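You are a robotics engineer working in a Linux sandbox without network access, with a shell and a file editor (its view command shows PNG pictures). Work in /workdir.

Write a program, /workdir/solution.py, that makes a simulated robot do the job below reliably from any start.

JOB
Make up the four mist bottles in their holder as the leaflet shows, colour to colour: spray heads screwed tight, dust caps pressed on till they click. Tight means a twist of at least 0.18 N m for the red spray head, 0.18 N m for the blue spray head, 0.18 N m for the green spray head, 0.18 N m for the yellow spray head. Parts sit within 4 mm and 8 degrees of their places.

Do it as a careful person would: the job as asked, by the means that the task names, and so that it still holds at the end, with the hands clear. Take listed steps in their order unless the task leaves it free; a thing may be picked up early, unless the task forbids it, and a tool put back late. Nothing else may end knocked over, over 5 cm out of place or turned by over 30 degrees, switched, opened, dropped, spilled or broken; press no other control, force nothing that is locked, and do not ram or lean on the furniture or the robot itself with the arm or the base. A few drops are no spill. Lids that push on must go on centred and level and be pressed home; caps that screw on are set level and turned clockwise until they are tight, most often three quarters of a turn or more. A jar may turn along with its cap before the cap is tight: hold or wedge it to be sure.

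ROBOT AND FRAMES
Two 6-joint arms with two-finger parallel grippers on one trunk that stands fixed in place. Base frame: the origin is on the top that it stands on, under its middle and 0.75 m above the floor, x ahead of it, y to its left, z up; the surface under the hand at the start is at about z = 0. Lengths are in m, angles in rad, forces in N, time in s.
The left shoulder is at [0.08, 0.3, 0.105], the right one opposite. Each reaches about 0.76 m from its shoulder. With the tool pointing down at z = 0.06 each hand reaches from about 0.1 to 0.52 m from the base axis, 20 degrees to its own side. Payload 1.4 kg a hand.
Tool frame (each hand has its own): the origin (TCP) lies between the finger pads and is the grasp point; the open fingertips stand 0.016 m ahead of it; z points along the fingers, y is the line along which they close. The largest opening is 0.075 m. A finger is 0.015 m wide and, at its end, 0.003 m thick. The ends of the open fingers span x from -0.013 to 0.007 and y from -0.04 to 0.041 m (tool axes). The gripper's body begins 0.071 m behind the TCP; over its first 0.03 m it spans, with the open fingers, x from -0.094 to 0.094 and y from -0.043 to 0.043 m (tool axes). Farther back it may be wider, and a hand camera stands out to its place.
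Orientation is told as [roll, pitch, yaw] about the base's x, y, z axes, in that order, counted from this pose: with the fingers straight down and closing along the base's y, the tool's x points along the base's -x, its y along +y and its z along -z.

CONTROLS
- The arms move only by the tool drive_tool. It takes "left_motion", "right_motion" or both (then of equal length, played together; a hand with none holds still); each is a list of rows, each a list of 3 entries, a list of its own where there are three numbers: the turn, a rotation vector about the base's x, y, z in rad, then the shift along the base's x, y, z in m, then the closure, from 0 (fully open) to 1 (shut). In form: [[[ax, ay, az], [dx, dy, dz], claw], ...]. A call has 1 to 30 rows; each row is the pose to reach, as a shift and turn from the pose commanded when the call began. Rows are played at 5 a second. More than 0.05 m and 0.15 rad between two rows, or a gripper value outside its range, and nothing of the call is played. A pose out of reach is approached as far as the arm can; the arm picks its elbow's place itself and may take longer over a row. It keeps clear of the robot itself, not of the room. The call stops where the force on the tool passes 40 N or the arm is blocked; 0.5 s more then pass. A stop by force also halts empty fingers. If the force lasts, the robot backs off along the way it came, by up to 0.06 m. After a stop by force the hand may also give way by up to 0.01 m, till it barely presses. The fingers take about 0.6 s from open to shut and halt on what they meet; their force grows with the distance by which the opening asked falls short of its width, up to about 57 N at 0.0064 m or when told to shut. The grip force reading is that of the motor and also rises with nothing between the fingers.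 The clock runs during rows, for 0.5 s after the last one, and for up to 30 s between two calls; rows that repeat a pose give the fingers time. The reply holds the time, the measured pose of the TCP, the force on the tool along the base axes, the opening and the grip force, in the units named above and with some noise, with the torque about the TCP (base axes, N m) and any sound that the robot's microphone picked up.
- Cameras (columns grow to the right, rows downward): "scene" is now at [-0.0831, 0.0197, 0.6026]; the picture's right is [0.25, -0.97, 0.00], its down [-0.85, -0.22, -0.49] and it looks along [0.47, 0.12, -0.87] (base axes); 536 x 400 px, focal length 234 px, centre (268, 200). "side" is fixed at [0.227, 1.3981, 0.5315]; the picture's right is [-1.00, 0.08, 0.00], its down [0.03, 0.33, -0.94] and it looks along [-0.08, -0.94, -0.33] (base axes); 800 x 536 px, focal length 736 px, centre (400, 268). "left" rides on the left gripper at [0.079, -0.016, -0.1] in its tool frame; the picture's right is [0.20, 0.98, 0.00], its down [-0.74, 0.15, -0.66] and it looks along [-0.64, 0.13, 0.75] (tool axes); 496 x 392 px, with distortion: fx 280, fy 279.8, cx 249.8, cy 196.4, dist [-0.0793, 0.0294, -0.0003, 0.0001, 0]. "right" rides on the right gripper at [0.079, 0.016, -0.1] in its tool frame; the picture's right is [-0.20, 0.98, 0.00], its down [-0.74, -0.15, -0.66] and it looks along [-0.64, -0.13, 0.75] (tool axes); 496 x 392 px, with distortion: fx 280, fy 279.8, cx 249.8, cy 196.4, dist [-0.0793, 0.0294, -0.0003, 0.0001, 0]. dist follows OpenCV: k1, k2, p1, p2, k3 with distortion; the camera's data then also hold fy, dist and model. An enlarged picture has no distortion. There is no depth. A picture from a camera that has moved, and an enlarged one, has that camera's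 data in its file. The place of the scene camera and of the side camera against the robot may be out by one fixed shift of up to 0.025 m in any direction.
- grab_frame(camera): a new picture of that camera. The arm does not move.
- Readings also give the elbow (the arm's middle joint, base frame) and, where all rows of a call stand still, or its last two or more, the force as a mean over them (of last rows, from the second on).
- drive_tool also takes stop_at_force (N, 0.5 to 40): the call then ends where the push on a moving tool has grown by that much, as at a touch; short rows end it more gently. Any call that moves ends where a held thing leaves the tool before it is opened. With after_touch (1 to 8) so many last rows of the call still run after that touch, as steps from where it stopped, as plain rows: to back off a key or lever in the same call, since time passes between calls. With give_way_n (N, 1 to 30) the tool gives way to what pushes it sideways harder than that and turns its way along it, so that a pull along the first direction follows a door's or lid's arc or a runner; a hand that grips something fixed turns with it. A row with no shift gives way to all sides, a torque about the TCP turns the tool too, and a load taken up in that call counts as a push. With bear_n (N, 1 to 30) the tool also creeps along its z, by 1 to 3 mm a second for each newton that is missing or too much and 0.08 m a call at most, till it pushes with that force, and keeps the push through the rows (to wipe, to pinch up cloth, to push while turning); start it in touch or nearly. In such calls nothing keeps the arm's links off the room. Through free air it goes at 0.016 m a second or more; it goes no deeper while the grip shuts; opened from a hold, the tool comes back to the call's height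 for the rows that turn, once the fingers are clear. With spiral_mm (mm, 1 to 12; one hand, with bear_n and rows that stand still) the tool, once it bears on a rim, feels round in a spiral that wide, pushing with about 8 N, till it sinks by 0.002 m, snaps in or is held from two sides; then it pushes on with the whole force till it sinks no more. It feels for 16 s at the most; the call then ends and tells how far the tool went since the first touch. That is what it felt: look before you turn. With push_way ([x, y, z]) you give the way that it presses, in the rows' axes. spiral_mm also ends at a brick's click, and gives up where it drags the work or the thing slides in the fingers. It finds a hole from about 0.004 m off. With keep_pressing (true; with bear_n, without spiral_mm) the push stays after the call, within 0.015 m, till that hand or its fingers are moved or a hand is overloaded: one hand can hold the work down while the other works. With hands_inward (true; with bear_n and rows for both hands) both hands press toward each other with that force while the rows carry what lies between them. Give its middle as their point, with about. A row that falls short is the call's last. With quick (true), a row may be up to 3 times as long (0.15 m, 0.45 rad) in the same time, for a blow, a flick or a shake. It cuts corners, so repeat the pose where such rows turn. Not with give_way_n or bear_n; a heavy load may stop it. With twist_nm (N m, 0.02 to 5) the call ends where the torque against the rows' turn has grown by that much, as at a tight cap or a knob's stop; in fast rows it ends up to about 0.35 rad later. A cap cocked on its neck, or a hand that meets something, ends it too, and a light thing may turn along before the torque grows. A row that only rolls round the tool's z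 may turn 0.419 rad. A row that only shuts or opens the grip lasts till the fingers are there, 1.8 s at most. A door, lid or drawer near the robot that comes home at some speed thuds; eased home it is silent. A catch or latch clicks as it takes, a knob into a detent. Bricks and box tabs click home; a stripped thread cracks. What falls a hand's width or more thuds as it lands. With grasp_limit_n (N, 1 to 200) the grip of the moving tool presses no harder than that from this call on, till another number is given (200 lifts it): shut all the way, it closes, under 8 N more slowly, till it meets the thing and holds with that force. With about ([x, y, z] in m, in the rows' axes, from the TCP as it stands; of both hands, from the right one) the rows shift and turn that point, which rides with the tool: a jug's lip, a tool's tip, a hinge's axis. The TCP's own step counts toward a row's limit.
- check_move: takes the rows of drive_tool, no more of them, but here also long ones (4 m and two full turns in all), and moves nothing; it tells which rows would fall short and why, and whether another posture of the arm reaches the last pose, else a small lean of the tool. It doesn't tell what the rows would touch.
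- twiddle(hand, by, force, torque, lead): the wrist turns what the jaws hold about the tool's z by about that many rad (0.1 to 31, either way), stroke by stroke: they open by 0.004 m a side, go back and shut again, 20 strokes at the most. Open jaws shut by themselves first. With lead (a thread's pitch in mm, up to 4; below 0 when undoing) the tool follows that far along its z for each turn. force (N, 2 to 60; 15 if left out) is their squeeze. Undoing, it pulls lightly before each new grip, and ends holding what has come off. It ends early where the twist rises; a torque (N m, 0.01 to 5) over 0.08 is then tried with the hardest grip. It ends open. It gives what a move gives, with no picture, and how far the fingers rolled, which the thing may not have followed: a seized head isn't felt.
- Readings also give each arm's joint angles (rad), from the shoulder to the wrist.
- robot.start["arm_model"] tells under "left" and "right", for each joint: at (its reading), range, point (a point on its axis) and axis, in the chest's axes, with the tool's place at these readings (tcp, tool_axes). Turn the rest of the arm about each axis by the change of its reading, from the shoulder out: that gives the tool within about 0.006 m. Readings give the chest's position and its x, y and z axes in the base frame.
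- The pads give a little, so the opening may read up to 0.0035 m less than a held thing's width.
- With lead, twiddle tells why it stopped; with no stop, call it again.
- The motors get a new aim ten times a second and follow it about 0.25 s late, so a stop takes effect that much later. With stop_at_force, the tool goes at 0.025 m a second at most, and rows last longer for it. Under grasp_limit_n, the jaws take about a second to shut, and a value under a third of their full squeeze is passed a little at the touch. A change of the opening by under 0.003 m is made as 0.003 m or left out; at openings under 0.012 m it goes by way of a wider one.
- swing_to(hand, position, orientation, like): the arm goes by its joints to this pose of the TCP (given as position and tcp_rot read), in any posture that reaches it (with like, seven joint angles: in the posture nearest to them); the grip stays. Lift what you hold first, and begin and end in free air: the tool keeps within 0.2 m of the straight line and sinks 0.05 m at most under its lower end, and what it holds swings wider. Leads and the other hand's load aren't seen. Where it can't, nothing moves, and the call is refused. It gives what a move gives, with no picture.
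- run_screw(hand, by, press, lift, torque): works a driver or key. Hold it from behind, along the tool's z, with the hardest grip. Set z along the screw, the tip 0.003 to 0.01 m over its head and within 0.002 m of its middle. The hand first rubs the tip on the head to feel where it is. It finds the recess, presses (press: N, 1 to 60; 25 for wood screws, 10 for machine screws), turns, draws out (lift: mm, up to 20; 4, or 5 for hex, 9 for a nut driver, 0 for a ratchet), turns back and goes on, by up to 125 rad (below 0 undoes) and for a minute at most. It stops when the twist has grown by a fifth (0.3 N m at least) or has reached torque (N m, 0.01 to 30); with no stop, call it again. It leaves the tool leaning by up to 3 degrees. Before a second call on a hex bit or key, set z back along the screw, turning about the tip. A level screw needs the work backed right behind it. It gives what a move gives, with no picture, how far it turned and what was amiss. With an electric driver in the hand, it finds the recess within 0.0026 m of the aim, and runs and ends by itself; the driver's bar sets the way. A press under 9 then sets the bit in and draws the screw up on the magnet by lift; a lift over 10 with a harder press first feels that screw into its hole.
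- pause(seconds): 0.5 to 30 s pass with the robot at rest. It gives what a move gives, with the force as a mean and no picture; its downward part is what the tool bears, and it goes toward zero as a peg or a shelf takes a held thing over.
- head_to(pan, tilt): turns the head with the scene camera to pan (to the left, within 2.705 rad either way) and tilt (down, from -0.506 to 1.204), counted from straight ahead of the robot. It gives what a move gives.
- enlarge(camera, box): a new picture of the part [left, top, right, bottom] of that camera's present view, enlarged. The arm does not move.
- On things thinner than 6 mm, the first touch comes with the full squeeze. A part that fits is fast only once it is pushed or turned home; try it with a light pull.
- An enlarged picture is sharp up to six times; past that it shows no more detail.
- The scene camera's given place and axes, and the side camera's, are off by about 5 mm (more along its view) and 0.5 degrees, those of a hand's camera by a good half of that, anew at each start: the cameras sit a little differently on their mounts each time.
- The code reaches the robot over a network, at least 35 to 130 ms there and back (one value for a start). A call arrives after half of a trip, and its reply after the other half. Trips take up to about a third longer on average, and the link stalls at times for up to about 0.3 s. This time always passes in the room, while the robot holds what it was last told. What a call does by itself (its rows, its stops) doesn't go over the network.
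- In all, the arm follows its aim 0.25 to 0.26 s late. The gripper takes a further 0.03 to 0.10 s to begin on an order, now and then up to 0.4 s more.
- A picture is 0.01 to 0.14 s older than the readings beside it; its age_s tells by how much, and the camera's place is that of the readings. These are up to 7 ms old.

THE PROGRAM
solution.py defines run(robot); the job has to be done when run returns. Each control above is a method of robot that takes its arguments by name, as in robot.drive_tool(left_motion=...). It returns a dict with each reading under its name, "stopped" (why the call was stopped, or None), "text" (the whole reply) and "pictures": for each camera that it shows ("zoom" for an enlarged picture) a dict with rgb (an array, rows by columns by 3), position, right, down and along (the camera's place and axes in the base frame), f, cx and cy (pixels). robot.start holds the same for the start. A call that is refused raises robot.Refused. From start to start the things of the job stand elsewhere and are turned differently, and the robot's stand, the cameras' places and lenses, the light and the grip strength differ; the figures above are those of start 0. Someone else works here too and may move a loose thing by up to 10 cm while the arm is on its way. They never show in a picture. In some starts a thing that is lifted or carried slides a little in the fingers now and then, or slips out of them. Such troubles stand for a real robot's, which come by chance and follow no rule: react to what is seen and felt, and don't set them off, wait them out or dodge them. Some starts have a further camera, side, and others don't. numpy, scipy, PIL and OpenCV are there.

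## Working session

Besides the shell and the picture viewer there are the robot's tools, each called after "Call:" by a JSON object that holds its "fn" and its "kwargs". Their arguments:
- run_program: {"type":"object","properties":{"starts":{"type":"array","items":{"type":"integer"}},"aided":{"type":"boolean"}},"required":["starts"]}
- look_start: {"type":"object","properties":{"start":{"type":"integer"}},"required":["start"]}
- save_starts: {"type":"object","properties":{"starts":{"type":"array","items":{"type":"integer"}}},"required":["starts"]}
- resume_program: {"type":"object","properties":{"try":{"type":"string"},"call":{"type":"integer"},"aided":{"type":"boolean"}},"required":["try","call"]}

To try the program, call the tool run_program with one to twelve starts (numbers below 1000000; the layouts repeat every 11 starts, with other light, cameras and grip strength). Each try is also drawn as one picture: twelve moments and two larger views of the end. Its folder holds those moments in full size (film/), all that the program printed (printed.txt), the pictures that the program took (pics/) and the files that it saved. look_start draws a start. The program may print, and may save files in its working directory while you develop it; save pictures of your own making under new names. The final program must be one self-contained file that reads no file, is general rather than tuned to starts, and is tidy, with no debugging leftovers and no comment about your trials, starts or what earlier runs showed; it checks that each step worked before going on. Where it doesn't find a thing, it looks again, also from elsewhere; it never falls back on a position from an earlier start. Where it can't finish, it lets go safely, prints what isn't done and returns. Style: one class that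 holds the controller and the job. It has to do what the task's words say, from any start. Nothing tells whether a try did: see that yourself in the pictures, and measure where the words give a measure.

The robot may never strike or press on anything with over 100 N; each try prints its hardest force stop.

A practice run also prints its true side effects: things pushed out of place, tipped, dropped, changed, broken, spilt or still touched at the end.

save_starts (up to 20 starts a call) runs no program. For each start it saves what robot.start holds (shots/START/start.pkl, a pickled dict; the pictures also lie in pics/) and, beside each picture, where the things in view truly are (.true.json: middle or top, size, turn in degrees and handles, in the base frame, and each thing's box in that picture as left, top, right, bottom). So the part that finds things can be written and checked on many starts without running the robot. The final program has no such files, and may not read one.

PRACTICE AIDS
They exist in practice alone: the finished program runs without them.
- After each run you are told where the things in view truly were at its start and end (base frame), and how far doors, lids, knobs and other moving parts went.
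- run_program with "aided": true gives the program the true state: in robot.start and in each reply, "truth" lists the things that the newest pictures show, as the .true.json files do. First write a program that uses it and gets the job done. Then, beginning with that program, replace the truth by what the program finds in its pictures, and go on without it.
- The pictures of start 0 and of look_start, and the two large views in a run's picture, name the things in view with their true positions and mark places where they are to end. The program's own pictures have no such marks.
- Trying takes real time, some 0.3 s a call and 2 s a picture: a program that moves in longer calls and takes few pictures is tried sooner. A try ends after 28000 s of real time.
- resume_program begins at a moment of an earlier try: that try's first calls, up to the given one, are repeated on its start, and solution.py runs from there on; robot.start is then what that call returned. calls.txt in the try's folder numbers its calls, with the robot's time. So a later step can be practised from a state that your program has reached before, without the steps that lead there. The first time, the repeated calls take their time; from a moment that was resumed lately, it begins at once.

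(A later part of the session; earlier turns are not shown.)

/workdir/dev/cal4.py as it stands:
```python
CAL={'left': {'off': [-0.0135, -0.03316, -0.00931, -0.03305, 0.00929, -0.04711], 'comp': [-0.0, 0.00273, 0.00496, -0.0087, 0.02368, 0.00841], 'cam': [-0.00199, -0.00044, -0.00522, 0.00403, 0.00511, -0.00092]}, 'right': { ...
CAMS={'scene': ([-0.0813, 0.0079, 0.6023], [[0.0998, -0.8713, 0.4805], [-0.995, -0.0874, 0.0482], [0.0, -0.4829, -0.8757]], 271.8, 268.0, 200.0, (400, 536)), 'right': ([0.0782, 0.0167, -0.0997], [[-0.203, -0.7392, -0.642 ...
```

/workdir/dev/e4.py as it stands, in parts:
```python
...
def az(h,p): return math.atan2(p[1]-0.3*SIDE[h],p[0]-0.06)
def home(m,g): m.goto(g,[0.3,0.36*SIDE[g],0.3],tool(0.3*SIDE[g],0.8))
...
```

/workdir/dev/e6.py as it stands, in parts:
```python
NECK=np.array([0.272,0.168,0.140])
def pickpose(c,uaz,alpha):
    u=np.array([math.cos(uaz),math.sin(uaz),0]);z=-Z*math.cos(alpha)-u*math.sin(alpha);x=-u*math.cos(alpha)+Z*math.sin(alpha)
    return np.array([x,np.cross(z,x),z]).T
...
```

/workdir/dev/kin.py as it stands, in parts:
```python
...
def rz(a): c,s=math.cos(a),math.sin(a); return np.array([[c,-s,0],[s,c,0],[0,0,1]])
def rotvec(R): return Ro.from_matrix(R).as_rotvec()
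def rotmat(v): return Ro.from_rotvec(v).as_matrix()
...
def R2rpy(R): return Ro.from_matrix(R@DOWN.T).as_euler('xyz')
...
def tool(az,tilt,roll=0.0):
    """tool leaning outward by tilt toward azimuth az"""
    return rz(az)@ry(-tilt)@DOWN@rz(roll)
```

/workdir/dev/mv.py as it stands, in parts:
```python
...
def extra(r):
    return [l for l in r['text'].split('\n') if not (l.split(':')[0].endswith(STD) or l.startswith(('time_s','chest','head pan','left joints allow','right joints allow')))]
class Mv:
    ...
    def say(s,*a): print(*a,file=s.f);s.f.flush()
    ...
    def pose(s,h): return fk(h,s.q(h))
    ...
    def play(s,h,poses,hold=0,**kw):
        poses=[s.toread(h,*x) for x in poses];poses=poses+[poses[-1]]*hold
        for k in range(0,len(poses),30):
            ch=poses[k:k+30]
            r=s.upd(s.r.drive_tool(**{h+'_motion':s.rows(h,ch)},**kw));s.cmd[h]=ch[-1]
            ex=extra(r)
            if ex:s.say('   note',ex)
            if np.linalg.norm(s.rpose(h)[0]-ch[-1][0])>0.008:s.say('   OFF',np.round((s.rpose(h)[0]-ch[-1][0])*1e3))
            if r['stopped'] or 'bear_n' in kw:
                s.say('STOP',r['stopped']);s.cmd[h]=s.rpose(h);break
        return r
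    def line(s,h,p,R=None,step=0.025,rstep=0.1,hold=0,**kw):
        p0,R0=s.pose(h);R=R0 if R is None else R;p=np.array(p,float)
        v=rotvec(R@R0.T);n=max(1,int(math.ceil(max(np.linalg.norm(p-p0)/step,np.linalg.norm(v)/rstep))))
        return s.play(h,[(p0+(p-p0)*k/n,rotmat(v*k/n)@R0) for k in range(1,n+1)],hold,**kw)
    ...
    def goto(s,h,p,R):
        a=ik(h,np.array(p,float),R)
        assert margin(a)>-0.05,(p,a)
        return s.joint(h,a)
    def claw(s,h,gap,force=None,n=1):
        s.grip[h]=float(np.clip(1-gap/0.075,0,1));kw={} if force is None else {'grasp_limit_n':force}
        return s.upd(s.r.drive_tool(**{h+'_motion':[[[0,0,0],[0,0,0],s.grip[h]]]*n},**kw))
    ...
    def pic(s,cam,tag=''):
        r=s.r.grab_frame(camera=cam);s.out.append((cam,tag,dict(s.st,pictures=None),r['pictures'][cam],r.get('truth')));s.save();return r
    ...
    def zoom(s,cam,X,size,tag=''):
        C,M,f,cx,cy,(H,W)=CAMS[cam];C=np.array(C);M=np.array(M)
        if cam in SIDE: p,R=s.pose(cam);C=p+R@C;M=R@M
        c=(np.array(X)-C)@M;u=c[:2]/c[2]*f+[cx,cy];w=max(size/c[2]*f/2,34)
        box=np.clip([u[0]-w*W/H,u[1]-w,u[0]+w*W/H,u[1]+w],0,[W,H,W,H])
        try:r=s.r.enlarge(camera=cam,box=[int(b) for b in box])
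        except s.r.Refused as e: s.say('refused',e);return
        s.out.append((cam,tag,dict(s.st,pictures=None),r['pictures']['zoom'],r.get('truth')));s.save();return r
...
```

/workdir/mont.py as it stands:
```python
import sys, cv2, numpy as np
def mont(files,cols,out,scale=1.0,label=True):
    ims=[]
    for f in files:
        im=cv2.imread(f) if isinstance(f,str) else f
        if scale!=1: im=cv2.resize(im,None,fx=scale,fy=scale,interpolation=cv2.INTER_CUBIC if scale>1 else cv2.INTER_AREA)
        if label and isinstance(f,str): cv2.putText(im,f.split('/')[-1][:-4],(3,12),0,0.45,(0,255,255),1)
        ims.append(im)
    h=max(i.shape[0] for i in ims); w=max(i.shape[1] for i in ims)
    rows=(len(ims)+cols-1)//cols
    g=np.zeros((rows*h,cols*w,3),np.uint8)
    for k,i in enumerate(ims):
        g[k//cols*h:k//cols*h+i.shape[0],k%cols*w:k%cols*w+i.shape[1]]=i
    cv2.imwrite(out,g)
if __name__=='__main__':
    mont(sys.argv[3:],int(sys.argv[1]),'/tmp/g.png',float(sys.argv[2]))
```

View /tmp/g.png

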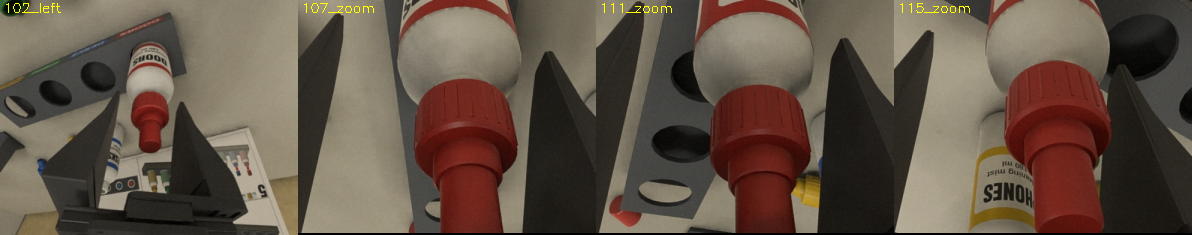

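```bash
cd /workdir/dev; cat > e7.py <<'E'
def st(m,h,tag):
    T={t['name']:t for t in m.r.grab_frame(camera='scene')['truth']};a=T['red spray head'];b=T['red mist bottle'];p,R=m.pose(h)
    m.say(f'[{m.r._n}]',tag,m.st['time_s'],np.round(p*1e3,1),np.round(np.degrees(R2rpy(R)),1),m.st[h+'_force'],m.st[h+'_wrist_torque'],m.st[h+'_finger_gap'],'| head',a['centre'],a['yaw'],a['tilt'],'bottle',b['centre'],b['yaw'],b['tilt'],'rel',(a['yaw']-b['yaw'])%360,T['bottle holder']['centre'],extra(m.last))
def run(robot):
    m=Mv(robot);h='left';a0=az(h,NECK);R=tool(a0,0);p=NECK+Z*0.013
    m.claw(h,0.05);m.goto(h,p+Z*0.06-rz(a0)@[0.02,0,0],tool(a0,0.3));m.line(h,p+Z*0.01,R);m.line(h,p,R)
    for s in range(3):
        m.line(h,p,tool(a0+(0.01 if s else 0),0));m.line(h,p,tool(a0+1.75,0),hold=1);st(m,h,'at')
        m.claw(h,0,20);st(m,h,'grip')
        for k in range(1,6):
            m.line(h,p-Z*(0.003+0.0003*k),tool(a0+1.75-0.7*k,0));st(m,h,f'turn{k}')
        m.claw(h,0.05);st(m,h,'open')
E
cat kin.py cal4.py mv.py e4.py e6.py e7.py > ../solution.py
```

```text
(no output)
```

Call:
{"fn": "resume_program", "kwargs": {"try": "runs/011_start4", "call": 80, "aided": true}}

```text
start 4: the program ran to its end; ended at 154 s after 55 calls; force stops 0; side effects: none; picture: runs/013_start4/film.png
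truly, at the start (base frame, m): bottle holder middle [0.274, 0.053, 0.02], turned -89.0 degrees; red mist bottle middle [0.236, 0.256, 0.068], turned 88.0 degrees; dip tube middle [0.359, -0.231, 0.077], turned -92.0 degrees; blue mist bottle middle [0.406, 0.037, 0.068], turned 10.0 degrees; dip tube middle [0.357, -0.279, 0.077], turned -92.0 degrees; green mist bottle middle [0.188, 0.425, 0.068], turned -2.0 degrees; dip tube middle [0.356, -0.327, 0.077], turned -92.0 degrees; yellow mist bottle middle [0.138, 0.102, 0.068], turned 103.0 degrees; dip tube middle [0.355, -0.375, 0.077], turned -92.0 degrees; red spray head middle [0.367, -0.142, 0.013], turned -163.0 degrees; red dust cap middle [0.246, -0.158, 0.012], turned -141.0 degrees; blue spray head middle [0.461, -0.207, 0.013], turned -106.0 degrees; blue dust cap middle [0.044, -0.141, 0.012], turned 169.0 degrees; green spray head middle [0.144, 0.029, 0.013], turned -70.0 degrees; green dust cap middle [0.166, -0.341, 0.012], turned 113.0 degrees; yellow spray head middle [0.412, -0.055, 0.013], turned -74.0 degrees
truly, at the end (base frame, m): bottle holder middle [0.274, 0.053, 0.02], turned -89.0 degrees; red mist bottle middle [0.272, 0.165, 0.073], turned -68.0 degrees; blue mist bottle middle [0.406, 0.037, 0.068], turned 10.0 degrees; dip tube middle [0.357, -0.278, 0.077], turned -91.0 degrees; green mist bottle middle [0.188, 0.425, 0.068], turned -2.0 degrees; dip tube middle [0.356, -0.325, 0.077], turned -92.0 degrees; yellow mist bottle middle [0.138, 0.102, 0.068], turned 103.0 degrees; dip tube middle [0.355, -0.373, 0.077], turned -92.0 degrees; red spray head middle [0.272, 0.165, 0.153], turned -98.0 degrees; red dust cap middle [0.246, -0.158, 0.012], turned -141.0 degrees;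 blue spray head middle [0.461, -0.207, 0.013], turned -106.0 degrees; blue dust cap middle [0.044, -0.141, 0.012], turned 169.0 degrees; green spray head middle [0.144, 0.029, 0.013], turned -70.0 degrees; green dust cap middle [0.166, -0.341, 0.012], turned 113.0 degrees; yellow spray head middle [0.412, -0.055, 0.013], turned -74.0 degrees; yellow dust cap middle [0.109, -0.028, 0.012], turned 128.0 degrees
```

```bash
cd /workdir; d=$(ls -d runs/* | tail -1); cat $d/log.txt | cut -c1-420; tail -1 $d/calls.txt
```

```text
[8] at 92.1 [272.4 167.2 152. ] [ 0.1  0.1 68. ] [-0.1, -0.3, 1.2] [0.02, -0.01, 0.0] 0.0494 | head [0.273, 0.168, 0.156] 143.0 0 bottle [0.273, 0.168, 0.073] 71.0 0 rel 72.0 [0.274, 0.053, 0.02] []
[10] grip 94.8 [272.4 167.4 151.7] [ 0.1  0.1 68.3] [0.2, -1.1, 0.0] [0.01, -0.02, 0.0] 0.0286 | head [0.269, 0.17, 0.157] 143.0 2 bottle [0.271, 0.169, 0.073] 71.0 2 rel 72.0 [0.274, 0.053, 0.02] []
[12] turn1 96.8 [270.7 167.  152.1] [-0.7  0.4 29.1] [0.2, 0.1, 3.7] [0.02, 0.03, 0.06] 0.0286 | head [0.267, 0.17, 0.157] 104.0 2 bottle [0.27, 0.167, 0.073] 53.0 2 rel 51.0 [0.274, 0.053, 0.02] []
[14] turn2 99.1 [272.1 167.  152.4] [ -0.8  -0.5 -11.4] [2.0, -1.0, 3.2] [0.01, -0.04, 0.1] 0.0286 | head [0.268, 0.17, 0.157] 63.0 2 bottle [0.27, 0.167, 0.073] 45.0 2 rel 18.0 [0.274, 0.053, 0.02] []
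[16] turn3 101.4 [273.4 168.  151.7] [ -0.2  -0.7 -51.1] [0.6, -0.5, 1.4] [0.02, 0.03, 0.04] 0.0286 | head [0.269, 0.169, 0.156] 24.0 2 bottle [0.271, 0.167, 0.073] 44.0 2 rel 340.0 [0.274, 0.053, 0.02] []
[18] turn4 103.7 [273.5 166.9 151.3] [  0.5  -0.5 -91.5] [-0.9, 0.2, 0.2] [-0.05, -0.03, 0.11] 0.0286 | head [0.269, 0.167, 0.156] -17.0 2 bottle [0.271, 0.166, 0.073] 34.0 2 rel 309.0 [0.274, 0.053, 0.02] []
[20] turn5 105.9 [274.2 167.  150.9] [   0.5    0.1 -131.7] [3.0, -1.5, 1.9] [-0.09, -0.02, 0.06] 0.0286 | head [0.27, 0.167, 0.156] -57.0 1 bottle [0.271, 0.166, 0.073] 20.0 1 rel 283.0 [0.274, 0.053, 0.02] []
[22] open 107.0 [273.1 167.3 149.2] [   0.2    0.1 -131.8] [-0.1, -0.9, -0.1] [0.02, 0.0, 0.0] 0.0497 | head [0.272, 0.166, 0.155] -57.0 0 bottle [0.272, 0.166, 0.073] 19.0 0 rel 284.0 [0.274, 0.053, 0.02] []
[25] at 115.7 [273.2 166.7 152.6] [-0.   0.2 68. ] [0.8, 0.0, 0.8] [0.01, 0.03, -0.01] 0.0497 | head [0.272, 0.166, 0.155] -57.0 0 bottle [0.272, 0.166, 0.073] 19.0 0 rel 284.0 [0.274, 0.053, 0.02] []
[27] grip 117.9 [272.3 167.6 153. ] [-0.2  0.2 68.3] [2.4, -1.5, 0.3] [0.0, 0.03, 0.0] 0.0295 | head [0.267, 0.168, 0.156] -57.0 2 bottle [0.27, 0.167, 0.073] 19.0 2 rel 284.0 [0.274, 0.053, 0.02] []
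[29] turn1 120.0 [272.7 168.  152.8] [-0.9 -0.3 29. ] [-2.4, 0.4, 0.6] [-0.04, -0.01, 0.06] 0.0295 | head [0.267, 0.169, 0.156] -96.0 3 bottle [0.27, 0.167, 0.073] 12.0 3 rel 252.0 [0.274, 0.053, 0.02] []
[31] turn2 122.3 [273.  167.3 152.6] [ -0.7  -1.1 -11.2] [0.0, 1.6, 2.3] [0.01, -0.01, 0.04] 0.0295 | head [0.267, 0.17, 0.155] -136.0 3 bottle [0.27, 0.167, 0.073] 10.0 3 rel 214.0 [0.274, 0.053, 0.02] []
[33] turn3 124.6 [274.  165.8 153.3] [ -0.   -1.3 -51.4] [3.6, -1.4, 3.2] [-0.07, 0.04, 0.1] 0.0295 | head [0.268, 0.169, 0.155] -177.0 3 bottle [0.27, 0.166, 0.073] 1.0 3 rel 182.0 [0.274, 0.053, 0.019] []
[35] turn4 126.8 [274.4 166.9 152.4] [  0.9  -0.8 -91.5] [2.6, -2.8, 5.0] [0.04, 0.02, 0.08] 0.0295 | head [0.269, 0.169, 0.155] 143.0 2 bottle [0.271, 0.167, 0.073] -10.0 2 rel 153.0 [0.274, 0.053, 0.02] []
[37] turn5 129.2 [273.2 167.4 151. ] [   0.9   -0.2 -131.6] [-2.4, 0.7, 0.5] [-0.04, 0.0, 0.09] 0.0295 | head [0.27, 0.169, 0.154] 103.0 2 bottle [0.271, 0.167, 0.073] -19.0 2 rel 122.0 [0.274, 0.053, 0.02] []
[39] open 130.3 [272.4 168.8 149.1] [   0.5   -0.  -131.7] [-2.4, 1.3, -1.4] [-0.06, -0.05, 0.05] 0.0504 | head [0.272, 0.169, 0.154] 102.0 1 bottle [0.272, 0.167, 0.073] -19.0 1 rel 121.0 [0.274, 0.053, 0.02] []
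[42] at 139.0 [273.1 167.4 152.4] [-0.  -0.1 68.2] [0.2, -1.2, 0.8] [-0.01, -0.01, -0.04] 0.0504 | head [0.272, 0.169, 0.154] 102.0 1 bottle [0.272, 0.167, 0.073] -19.0 1 rel 121.0 [0.274, 0.053, 0.02] []
[44] grip 141.6 [273.  167.5 152.3] [-0.2 -0.  68.4] [-1.1, -0.4, 0.6] [0.04, 0.02, 0.06] 0.0286 | head [0.268, 0.169, 0.155] 103.0 2 bottle [0.27, 0.167, 0.073] -19.0 2 rel 122.0 [0.274, 0.053, 0.02] []
[46] turn1 143.9 [273.  167.1 152.4] [-0.9 -0.2 29.1] [0.0, 0.3, 1.2] [0.01, 0.03, 0.06] 0.0286 | head [0.268, 0.169, 0.154] 64.0 3 bottle [0.27, 0.166, 0.073] -36.0 3 rel 100.0 [0.274, 0.053, 0.019] []
[48] turn2 146.2 [273.1 166.7 152.6] [ -0.7  -1.2 -11.4] [-2.6, 1.0, 0.5] [-0.04, -0.02, 0.09] 0.0286 | head [0.268, 0.169, 0.154] 23.0 3 bottle [0.27, 0.167, 0.073] -39.0 3 rel 62.0 [0.274, 0.053, 0.02] []
[50] turn3 148.4 [274.4 165.7 152.3] [ -0.   -1.3 -51.5] [1.9, -2.0, 3.4] [0.01, 0.01, 0.03] 0.0286 | head [0.269, 0.169, 0.154] -17.0 2 bottle [0.271, 0.167, 0.073] -43.0 2 rel 26.0 [0.274, 0.053, 0.02] []
[52] turn4 150.8 [274.2 165.9 151.9] [  0.6  -0.7 -91.5] [-0.2, -1.2, 1.9] [-0.03, 0.01, 0.06] 0.0286 | head [0.27, 0.168, 0.153] -57.0 1 bottle [0.272, 0.167, 0.073] -50.0 1 rel 353.0 [0.274, 0.053, 0.02] []
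[54] turn5 153.0 [274.  165.9 151.2] [   0.9   -0.4 -131.8] [1.0, -1.5, 3.1] [-0.05, 0.06, 0.08] 0.0286 | head [0.27, 0.167, 0.153] -97.0 1 bottle [0.271, 0.166, 0.073] -67.0 1 rel 330.0 [0.274, 0.053, 0.02] []
[56] open 154.1 [273.2 166.5 151.2] [   0.7   -0.4 -131.8] [0.5, -0.7, 0.3] [-0.02, -0.03, 0.04] 0.0497 | head [0.272, 0.165, 0.153] -98.0 0 bottle [0.272, 0.165, 0.073] -68.0 0 rel 330.0 [0.274, 0.053, 0.02] []
135 154.2 s grab_frame
```

```bash
cd /workdir/dev; cat > e8.py <<'E'
def st(m,h,tag):
    T={t['name']:t for t in m.r.grab_frame(camera='scene')['truth']};a=T['red spray head'];b=T['red mist bottle'];p,R=m.pose(h)
    m.say(f'[{m.r._n}]',tag,m.st['time_s'],np.round(p*1e3),round(np.degrees(R2rpy(R))[2]),m.st[h+'_force'],m.st[h+'_wrist_torque'][2],'| head',np.round(np.array(a['centre'])*1e3),a['yaw'],a['tilt'],'bot',b['yaw'],'rel',(a['yaw']-b['yaw'])%360,extra(m.last))
def run(robot):
    m=Mv(robot);h='left';a0=az(h,NECK);p=NECK+Z*0.011+[0.0035,-0.002,0]
    for s in range(2):
        m.line(h,p,tool(a0,0),rstep=0.14);m.line(h,p,tool(a0+1.75,0),hold=1,rstep=0.14);st(m,h,'at')
        m.claw(h,0,45);st(m,h,'grip')
        for k in range(1,6):
            m.line(h,p-Z*(0.02,0.03)[s],tool(a0+1.75-0.7*k,0),hold=1) if k==1 else m.play(h,[(p-Z*(0.02,0.03)[s],tool(a0+1.75-0.7*(k-1)-0.1*j,0)) for j in range(1,8)]);st(m,h,f'turn{k}')
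        m.line(h,p);m.claw(h,0.05);st(m,h,'open')
E
sed -i "s/>0.008:s.say('   OFF'/>0.035:s.say('   OFF'/" mv.py; cat kin.py cal4.py mv.py e4.py e6.py e8.py > ../solution.py
```

```text
(no output)
```

Call:
{"fn": "resume_program", "kwargs": {"try": "runs/013_start4", "call": 135, "aided": true}}

```text
start 4: the program ran to its end; ended at 196 s after 36 calls; force stops 0; side effects: none; picture: runs/014_start4/film.png
truly, at the start (base frame, m): bottle holder middle [0.274, 0.053, 0.02], turned -89.0 degrees; red mist bottle middle [0.236, 0.256, 0.068], turned 88.0 degrees; dip tube middle [0.359, -0.231, 0.077], turned -92.0 degrees; blue mist bottle middle [0.406, 0.037, 0.068], turned 10.0 degrees; dip tube middle [0.357, -0.279, 0.077], turned -92.0 degrees; green mist bottle middle [0.188, 0.425, 0.068], turned -2.0 degrees; dip tube middle [0.356, -0.327, 0.077], turned -92.0 degrees; yellow mist bottle middle [0.138, 0.102, 0.068], turned 103.0 degrees; dip tube middle [0.355, -0.375, 0.077], turned -92.0 degrees; red spray head middle [0.367, -0.142, 0.013], turned -163.0 degrees; red dust cap middle [0.246, -0.158, 0.012], turned -141.0 degrees; blue spray head middle [0.461, -0.207, 0.013], turned -106.0 degrees; blue dust cap middle [0.044, -0.141, 0.012], turned 169.0 degrees; green spray head middle [0.144, 0.029, 0.013], turned -70.0 degrees; green dust cap middle [0.166, -0.341, 0.012], turned 113.0 degrees; yellow spray head middle [0.412, -0.055, 0.013], turned -74.0 degrees
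truly, at the end (base frame, m): bottle holder middle [0.273, 0.053, 0.02], turned -89.0 degrees; red mist bottle middle [0.273, 0.166, 0.073], turned -81.0 degrees; blue mist bottle middle [0.406, 0.037, 0.068], turned 10.0 degrees; dip tube middle [0.357, -0.278, 0.077], turned -91.0 degrees; green mist bottle middle [0.188, 0.425, 0.068], turned -2.0 degrees; dip tube middle [0.356, -0.325, 0.077], turned -92.0 degrees; yellow mist bottle middle [0.138, 0.102, 0.068], turned 103.0 degrees; dip tube middle [0.355, -0.373, 0.077], turned -92.0 degrees; red spray head middle [0.273, 0.166, 0.149], turned -138.0 degrees; red dust cap middle [0.246, -0.158, 0.012], turned -141.0 degrees; blue spray head middle [0.461, -0.207, 0.013], turned -106.0 degrees; blue dust cap middle [0.044, -0.141, 0.012], turned 169.0 degrees; green spray head middle [0.144, 0.029, 0.013], turned -70.0 degrees; green dust cap middle [0.166, -0.341, 0.012], turned 113.0 degrees; yellow spray head middle [0.412, -0.055, 0.013], turned -74.0 degrees; yellow dust cap middle [0.109, -0.028, 0.012], turned 128.0 degrees
```

```bash
cd /workdir; d=$(ls -d runs/* | tail -1); cat $d/log.txt | cut -c1-420; tail -1 $d/calls.txt
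```

```text
[4] at 160.8 [276. 167. 148.] 68 [0.7, -0.6, 1.0] -0.02 | head [272. 165. 153.] -98.0 0 bot -68.0 rel 330.0 []
[6] grip 162.4 [275. 168. 147.] 68 [0.5, -0.6, 0.5] 0.01 | head [270. 166. 153.] -98.0 1 bot -68.0 rel 330.0 []
[8] turn1 164.7 [274. 168. 147.] 29 [0.7, 1.3, 12.8] 0.04 | head [266. 169. 153.] -137.0 3 bot -70.0 rel 293.0 []
[10] turn2 166.8 [274. 167. 148.] -11 [1.5, -0.2, 16.7] 0.07 | head [265. 170. 153.] -177.0 4 bot -71.0 rel 254.0 []
[12] turn3 169.0 [274. 165. 147.] -52 [2.2, -1.5, 14.8] -0.03 | head [266. 170. 152.] 142.0 4 bot -72.0 rel 214.0 []
[14] turn4 171.1 [272. 165. 146.] -92 [-1.0, -0.8, 13.5] 0.05 | head [267. 171. 152.] 102.0 3 bot -73.0 rel 175.0 []
[16] turn5 173.2 [272. 166. 145.] -132 [-0.1, -1.8, 14.1] 0.09 | head [270. 170. 151.] 62.0 2 bot -71.0 rel 133.0 []
[19] open 175.0 [272. 168. 149.] -133 [-1.0, 1.8, -1.3] 0.01 | head [273. 168. 151.] 62.0 0 bot -71.0 rel 133.0 []
[22] at 181.7 [276. 166. 149.] 68 [0.8, 0.2, 0.4] -0.03 | head [273. 168. 151.] 62.0 0 bot -71.0 rel 133.0 []
[24] grip 183.2 [275. 167. 148.] 68 [1.1, -1.3, 1.4] -0.04 | head [270. 169. 151.] 62.0 1 bot -71.0 rel 133.0 []
[26] turn1 185.5 [269. 169. 148.] 29 [0.5, 2.7, 21.6] 0.03 | head [265. 172. 151.] 24.0 4 bot -75.0 rel 99.0 []
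[28] turn2 187.5 [269. 169. 148.] -11 [1.5, -0.1, 21.6] 0.05 | head [264. 171. 151.] -17.0 4 bot -78.0 rel 61.0 []
[30] turn3 189.7 [271. 168. 147.] -52 [0.5, -1.3, 22.0] 0.1 | head [266. 171. 150.] -57.0 3 bot -80.0 rel 23.0 []
[32] turn4 191.8 [272. 167. 146.] -92 [0.0, -0.8, 23.1] 0.06 | head [267. 168. 150.] -97.0 3 bot -81.0 rel 344.0 []
[34] turn5 193.8 [275. 170. 145.] -132 [-4.4, -0.9, 18.8] 0.04 | head [269. 171. 150.] -137.0 3 bot -80.0 rel 303.0 []
[37] open 195.7 [272. 169. 149.] -132 [-1.1, 1.0, -1.2] 0.02 | head [272. 167. 150.] -138.0 0 bot -81.0 rel 303.0 []
171 195.8 s grab_frame
```

```bash
cd /workdir/dev; python3 - <<'E'
s=open('e8.py').read()
a=s.index('def run')
s=s[:a]+'''def run(robot):
    m=Mv(robot);h='left';a0=az(h,NECK);p=NECK+Z*0.009+[0.0045,-0.002,0]
    for s in range(2):
        m.line(h,p,tool(a0,0),rstep=0.14);m.line(h,p,tool(a0+1.75,0),hold=1,rstep=0.14);st(m,h,'at')
        m.claw(h,0,45);st(m,h,'grip');d=(0.01,0.03)[s]
        m.line(h,p-Z*d,tool(a0+1.75,0))
        for k in range(10):
            m.play(h,[(p-Z*d,tool(a0+1.75-0.35*k-0.07*j,0)) for j in range(1,6)],hold=2);st(m,h,f'turn{k}')
        m.line(h,p);m.claw(h,0.05);st(m,h,'open')
    m.pic(h);m.zoom(h,NECK,0.07)
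'''
open('e8.py','w').write(s)
E
cat kin.py cal4.py mv.py e4.py e6.py e8.py > ../solution.py
```

```text
(no output)
```

Call:
{"fn": "resume_program", "kwargs": {"try": "runs/014_start4", "call": 171, "aided": true}}

```text
start 4: the program ran to its end; ended at 259 s after 60 calls; force stops 0; side effects: none; picture: runs/015_start4/film.png
truly, at the start (base frame, m): bottle holder middle [0.274, 0.053, 0.02], turned -89.0 degrees; red mist bottle middle [0.236, 0.256, 0.068], turned 88.0 degrees; dip tube middle [0.359, -0.231, 0.077], turned -92.0 degrees; blue mist bottle middle [0.406, 0.037, 0.068], turned 10.0 degrees; dip tube middle [0.357, -0.279, 0.077], turned -92.0 degrees; green mist bottle middle [0.188, 0.425, 0.068], turned -2.0 degrees; dip tube middle [0.356, -0.327, 0.077], turned -92.0 degrees; yellow mist bottle middle [0.138, 0.102, 0.068], turned 103.0 degrees; dip tube middle [0.355, -0.375, 0.077], turned -92.0 degrees; red spray head middle [0.367, -0.142, 0.013], turned -163.0 degrees; red dust cap middle [0.246, -0.158, 0.012], turned -141.0 degrees; blue spray head middle [0.461, -0.207, 0.013], turned -106.0 degrees; blue dust cap middle [0.044, -0.141, 0.012], turned 169.0 degrees; green spray head middle [0.144, 0.029, 0.013], turned -70.0 degrees; green dust cap middle [0.166, -0.341, 0.012], turned 113.0 degrees; yellow spray head middle [0.412, -0.055, 0.013], turned -74.0 degrees
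truly, at the end (base frame, m): bottle holder middle [0.274, 0.053, 0.02], turned -90.0 degrees; red mist bottle middle [0.272, 0.166, 0.073], turned -162.0 degrees; blue mist bottle middle [0.406, 0.037, 0.068], turned 10.0 degrees; dip tube middle [0.357, -0.278, 0.077], turned -91.0 degrees; green mist bottle middle [0.188, 0.425, 0.068], turned -2.0 degrees; dip tube middle [0.356, -0.325, 0.077], turned -92.0 degrees; yellow mist bottle middle [0.138, 0.102, 0.068], turned 103.0 degrees; dip tube middle [0.355, -0.373, 0.077], turned -92.0 degrees; red spray head middle [0.272, 0.166, 0.147], turned -166.0 degrees; red dust cap middle [0.246, -0.158, 0.012], turned -141.0 degrees; blue spray head middle [0.461, -0.207, 0.013], turned -106.0 degrees; blue dust cap middle [0.044, -0.141, 0.012], turned 169.0 degrees; green spray head middle [0.144, 0.029, 0.013], turned -70.0 degrees; green dust cap middle [0.166, -0.341, 0.012], turned 113.0 degrees; yellow spray head middle [0.412, -0.055, 0.013], turned -74.0 degrees; yellow dust cap middle [0.109, -0.028, 0.012], turned 128.0 degrees
```

```bash
cd /workdir; d=$(ls -d runs/* | tail -1); cat $d/log.txt | cut -c1-420; tail -1 $d/calls.txt
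```

```text
[4] at 202.3 [280. 163. 148.] 68 [0.5, -0.6, 0.9] -0.02 | head [273. 167. 149.] -138.0 0 bot -81.0 rel 303.0 []
[6] grip 203.8 [279. 164. 148.] 68 [-0.5, -0.6, 0.1] 0.01 | head [275. 166. 150.] -138.0 1 bot -81.0 rel 303.0 []
[9] turn0 206.7 [277. 164. 147.] 49 [-1.0, 0.3, 4.6] 0.06 | head [273. 166. 149.] -157.0 0 bot -82.0 rel 285.0 []
[11] turn1 208.7 [276. 164. 148.] 29 [0.4, 1.0, 5.8] 0.0 | head [272. 166. 149.] -177.0 0 bot -84.0 rel 267.0 []
[13] turn2 210.8 [276. 164. 147.] 9 [-0.6, 1.0, 5.7] 0.04 | head [271. 165. 149.] 163.0 1 bot -85.0 rel 248.0 []
[15] turn3 212.8 [275. 163. 148.] -11 [1.0, 1.2, 7.2] 0.03 | head [270. 165. 149.] 143.0 1 bot -85.0 rel 228.0 []
[17] turn4 214.9 [274. 164. 148.] -31 [-0.5, 0.9, 5.0] 0.05 | head [269. 166. 149.] 123.0 2 bot -86.0 rel 209.0 []
[19] turn5 217.0 [274. 164. 148.] -51 [1.5, -0.1, 6.9] 0.01 | head [268. 166. 149.] 103.0 2 bot -87.0 rel 190.0 []
[21] turn6 219.1 [274. 166. 148.] -71 [-1.0, -0.2, 5.9] 0.04 | head [268. 167. 149.] 83.0 2 bot -89.0 rel 172.0 []
[23] turn7 221.2 [274. 166. 147.] -91 [0.7, -1.0, 6.2] 0.04 | head [269. 168. 149.] 63.0 2 bot -90.0 rel 153.0 []
[25] turn8 223.2 [275. 166. 147.] -112 [0.6, -0.5, 5.8] 0.02 | head [270. 168. 148.] 42.0 2 bot -91.0 rel 133.0 []
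[27] turn9 225.3 [275. 167. 146.] -131 [0.7, -1.1, 5.8] 0.03 | head [270. 168. 148.] 22.0 2 bot -92.0 rel 114.0 []
[30] open 227.2 [277. 166. 147.] -131 [0.4, -0.5, -0.4] 0.0 | head [273. 166. 148.] 22.0 0 bot -92.0 rel 114.0 []
[33] at 233.8 [279. 164. 149.] 68 [0.6, -0.1, 0.4] 0.0 | head [273. 166. 148.] 22.0 0 bot -92.0 rel 114.0 []
[35] grip 235.3 [279. 164. 148.] 68 [0.1, 0.1, -1.3] -0.03 | head [275. 166. 148.] 22.0 1 bot -93.0 rel 115.0 []
[38] turn0 238.3 [271. 163. 147.] 49 [-1.5, 3.2, 18.5] 0.09 | head [266. 164. 148.] 5.0 3 bot -92.0 rel 97.0 []
[40] turn1 240.4 [270. 163. 148.] 29 [-0.7, 2.6, 20.2] 0.07 | head [264. 165. 148.] -15.0 4 bot -93.0 rel 78.0 []
[42] turn2 242.5 [269. 165. 146.] 9 [1.1, 0.3, 19.8] 0.02 | head [264. 167. 148.] -35.0 4 bot -96.0 rel 61.0 []
[44] turn3 244.6 [270. 167. 145.] -11 [0.0, 1.3, 17.4] 0.03 | head [266. 169. 148.] -52.0 4 bot -101.0 rel 49.0 []
[46] turn4 246.6 [275. 166. 144.] -31 [-0.8, 0.9, 14.5] 0.02 | head [270. 168. 147.] -71.0 2 bot -103.0 rel 32.0 []
[48] turn5 248.7 [277. 164. 143.] -51 [0.6, -0.9, 17.9] 0.04 | head [272. 166. 146.] -90.0 0 bot -105.0 rel 15.0 []
[50] turn6 250.8 [276. 164. 142.] -71 [-0.5, -0.7, 11.2] 0.06 | head [271. 165. 145.] -110.0 1 bot -106.0 rel 356.0 []
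[52] turn7 252.8 [277. 164. 141.] -90 [0.5, -1.1, 18.6] 0.13 | head [273. 166. 145.] -127.0 1 bot -123.0 rel 356.0 []
[54] turn8 254.9 [277. 165. 141.] -110 [-2.0, -1.5, 18.9] 0.13 | head [272. 165. 145.] -147.0 1 bot -143.0 rel 356.0 []
[56] turn9 256.9 [277. 167. 141.] -130 [-1.9, -0.6, 16.7] 0.1 | head [272. 168. 146.] -167.0 1 bot -162.0 rel 355.0 []
[59] open 259.0 [277. 165. 147.] -130 [0.5, 0.8, -0.3] 0.04 | head [272. 166. 147.] -166.0 0 bot -162.0 rel 356.0 []
231 259.2 s enlarge
```

```bash
cd /workdir/dev; cat > e9.py <<'E'
def stc(m,h,tag):
    T={t['name']:t for t in m.r.grab_frame(camera='scene')['truth']};a=T.get('red dust cap');b=T['red mist bottle'];p,R=m.pose(h)
    m.say(f'[{m.r._n}]',tag,m.st['time_s'],np.round(p*1e3),m.st[h+'_force'],m.st[h+'_wrist_torque'],m.st[h+'_finger_gap'],'| cap',a and (np.round(np.array(a['centre'])*1e3),a['tilt']),'bot',b['centre'],b['tilt'],[x[:60] for x in extra(m.last)]);return T
def run(robot):
    m=Mv(robot);h='left';p,R=m.pose(h);m.line(h,p,tool(az(h,NECK),0),rstep=0.14);m.line(h,p+[-0.02,0.01,0.06],tool(az(h,NECK),0.3));home(m,h)
    h='right';c=np.array([0.246,-0.158,0.012]);uaz=np.radians(-141-90);u=np.array([math.cos(uaz),math.sin(uaz),0]);al=np.radians(25);gp=np.array([0,0,0.008])
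    R=pickpose(c,uaz,al);g=c+u*0.004;p=g-R@gp
    m.claw(h,0.045);m.goto(h,p+Z*0.19,rotmat(rotvec(R@m.pose(h)[1].T)*0.6)@m.pose(h)[1]);m.goto(h,p+Z*0.08,R);m.pic(h,'cap above');m.line(h,p,R,hold=1,step=0.01);m.pic(h,'cap open')
    m.claw(h,0,15);stc(m,h,'grip');m.line(h,p+Z*0.1,R);stc(m,h,'lift');m.zoom(h,p+Z*0.1,0.06,'inhand')
    N=np.array([0.272,0.166,0.143]);R=tool(az(h,N),np.pi/2-al);g=N+Z*0.019;p=g-R@gp
    m.goto(h,[0.3,-0.05,0.24],tool(0.8,1.0));m.goto(h,p+Z*0.05,R);m.line(h,p+Z*0.035,R,hold=1);T=stc(m,h,'over');m.zoom(h,N+Z*0.03,0.09,'cap over')
    d=N-np.array(T['red dust cap']['centre']);d[2]=0;p=p+d
    m.line(h,p+Z*0.035,R,hold=1);stc(m,h,'over');m.line(h,p-Z*0.02,R,stop_at_force=4,step=0.004);stc(m,h,'down');m.zoom(h,N+Z*0.01,0.07,'cap on')
    p=m.pose(h)[0]
    for k in range(1,9):
        m.play(h,[(p-Z*0.004*k,R)],hold=1);stc(m,h,f'push{k}')
    m.line(h,m.pose(h)[0]);p=m.pose(h)[0];m.claw(h,0.045);stc(m,h,'open');m.line(h,p-R[:,2]*0.05,R);stc(m,h,'away');m.zoom(h,N+Z*0.01,0.07,'cap left')
E
cat kin.py cal4.py mv.py e4.py e6.py e9.py > ../solution.py
```

```text
(no output)
```

Call:
{"fn": "resume_program", "kwargs": {"try": "runs/015_start4", "call": 231, "aided": true}}

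```text
start 4: the program ran to its end; ended at 302 s after 46 calls; force stops 0; side effects: none; picture: runs/016_start4/film.png
truly, at the start (base frame, m): bottle holder middle [0.274, 0.053, 0.02], turned -89.0 degrees; red mist bottle middle [0.236, 0.256, 0.068], turned 88.0 degrees; dip tube middle [0.359, -0.231, 0.077], turned -92.0 degrees; blue mist bottle middle [0.406, 0.037, 0.068], turned 10.0 degrees; dip tube middle [0.357, -0.279, 0.077], turned -92.0 degrees; green mist bottle middle [0.188, 0.425, 0.068], turned -2.0 degrees; dip tube middle [0.356, -0.327, 0.077], turned -92.0 degrees; yellow mist bottle middle [0.138, 0.102, 0.068], turned 103.0 degrees; dip tube middle [0.355, -0.375, 0.077], turned -92.0 degrees; red spray head middle [0.367, -0.142, 0.013], turned -163.0 degrees; red dust cap middle [0.246, -0.158, 0.012], turned -141.0 degrees; blue spray head middle [0.461, -0.207, 0.013], turned -106.0 degrees; blue dust cap middle [0.044, -0.141, 0.012], turned 169.0 degrees; green spray head middle [0.144, 0.029, 0.013], turned -70.0 degrees; green dust cap middle [0.166, -0.341, 0.012], turned 113.0 degrees; yellow spray head middle [0.412, -0.055, 0.013], turned -74.0 degrees
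truly, at the end (base frame, m): bottle holder middle [0.274, 0.053, 0.02], turned -89.0 degrees; red mist bottle middle [0.272, 0.166, 0.073], turned -170.0 degrees; blue mist bottle middle [0.406, 0.037, 0.068], turned 10.0 degrees; dip tube middle [0.357, -0.278, 0.077], turned -91.0 degrees; green mist bottle middle [0.188, 0.425, 0.068], turned -2.0 degrees; dip tube middle [0.356, -0.325, 0.077], turned -92.0 degrees; yellow mist bottle middle [0.138, 0.102, 0.068], turned 103.0 degrees; dip tube middle [0.355, -0.373, 0.077], turned -92.0 degrees; red spray head middle [0.272, 0.166, 0.147], turned -174.0 degrees; red dust cap middle [0.341, 0.002, 0.015], turned -170.0 degrees; blue spray head middle [0.461, -0.207, 0.013], turned -106.0 degrees; blue dust cap middle [0.044, -0.141, 0.012], turned 169.0 degrees; green spray head middle [0.144, 0.029, 0.013], turned -70.0 degrees; green dust cap middle [0.166, -0.341, 0.012], turned 113.0 degrees; yellow spray head middle [0.412, -0.055, 0.013], turned -74.0 degrees; yellow dust cap middle [0.109, -0.028, 0.012], turned 128.0 degrees
```

```bash
cd /workdir; d=$(ls -d runs/* | tail -1); cat $d/log.txt | grep -v -e note -e STOP| cut -c1-300; tail -1 $d/calls.txt; python3 mont.py 3 0.7 $(ls $d/pics/*.png | grep -v -e scene -e 000_ )
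```

```text
[12] grip 278.1 [ 248. -145.   37.] [-1.8, 0.6, 8.7] [0.37, 0.11, 0.04] 0.0199 | cap (array([ 256., -153.,   12.]), 90) bot [0.272, 0.165, 0.07] 0 []
[14] lift 279.6 [ 240. -151.  118.] [-1.1, -3.3, -2.7] [0.04, -0.06, 0.03] 0.0197 | cap (array([ 246., -156.,   91.]), 88) bot [0.272, 0.166, 0.073] 0 []
   OFF [-12. -11. -45.]
[19] over 286.4 [270. 158. 205.] [-0.7, -0.1, 1.2] [-0.01, 0.02, 0.0] 0.0 | cap (array([341.,   2.,  15.]), 180) bot [0.272, 0.166, 0.073] 0 []
[22] over 289.0 [201. 321. 198.] [-0.2, -2.4, -1.3] [-0.04, 0.0, -0.02] 0.0 | cap (array([341.,   2.,  15.]), 180) bot [0.272, 0.166, 0.073] 0 []
   OFF [ 2. -2. 51.]
[24] down 290.1 [202. 322. 196.] [-0.2, -0.8, -0.8] [0.01, -0.01, 0.02] 0.0 | cap (array([341.,   2.,  15.]), 180) bot [0.272, 0.166, 0.073] 0 ['stopped in row 2 (right hand): the force on the tool changed']
refused the box must be [left, top, right, bottom]
[27] push1 291.2 [201. 321. 189.] [-0.6, 1.8, -0.4] [-0.01, -0.02, 0.02] 0.0 | cap (array([341.,   2.,  15.]), 180) bot [0.272, 0.166, 0.073] 0 []
[29] push2 292.3 [201. 322. 189.] [-0.2, 2.2, 0.6] [0.0, 0.01, -0.01] 0.0 | cap (array([341.,   2.,  15.]), 180) bot [0.272, 0.166, 0.073] 0 []
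[31] push3 293.3 [201. 322. 182.] [0.0, 2.3, 0.9] [-0.02, 0.0, 0.04] 0.0 | cap (array([341.,   2.,  15.]), 180) bot [0.272, 0.166, 0.073] 0 []
[33] push4 294.4 [201. 322. 178.] [0.7, 1.5, 0.4] [-0.03, -0.03, 0.0] 0.0 | cap (array([341.,   2.,  15.]), 180) bot [0.272, 0.166, 0.073] 0 []
[35] push5 295.5 [201. 322. 176.] [-0.2, 2.4, 0.4] [0.0, -0.03, 0.0] 0.0 | cap (array([341.,   2.,  15.]), 180) bot [0.272, 0.166, 0.073] 0 []
[37] push6 296.5 [201. 322. 172.] [-0.3, 2.7, 1.0] [-0.02, 0.0, -0.05] 0.0 | cap (array([341.,   2.,  15.]), 180) bot [0.272, 0.166, 0.073] 0 []
[39] push7 297.6 [201. 322. 166.] [1.0, 2.3, -0.2] [-0.01, -0.02, -0.03] 0.0 | cap (array([341.,   2.,  15.]), 180) bot [0.272, 0.166, 0.073] 0 []
[41] push8 298.6 [202. 322. 162.] [-0.1, 2.2, 2.5] [-0.05, 0.04, -0.03] 0.0 | cap (array([341.,   2.,  15.]), 180) bot [0.272, 0.166, 0.073] 0 []
[44] open 300.5 [201. 321. 163.] [0.1, -0.1, -0.6] [-0.01, -0.04, -0.01] 0.0454 | cap (array([341.,   2.,  15.]), 180) bot [0.272, 0.166, 0.073] 0 []
[46] away 301.6 [183. 281. 184.] [1.2, 5.2, 1.4] [-0.02, 0.02, 0.0] 0.0454 | cap (array([341.,   2.,  15.]), 180) bot [0.272, 0.166, 0.073] 0 []
refused the box must be [left, top, right, bottom]
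275 301.6 s grab_frame
```

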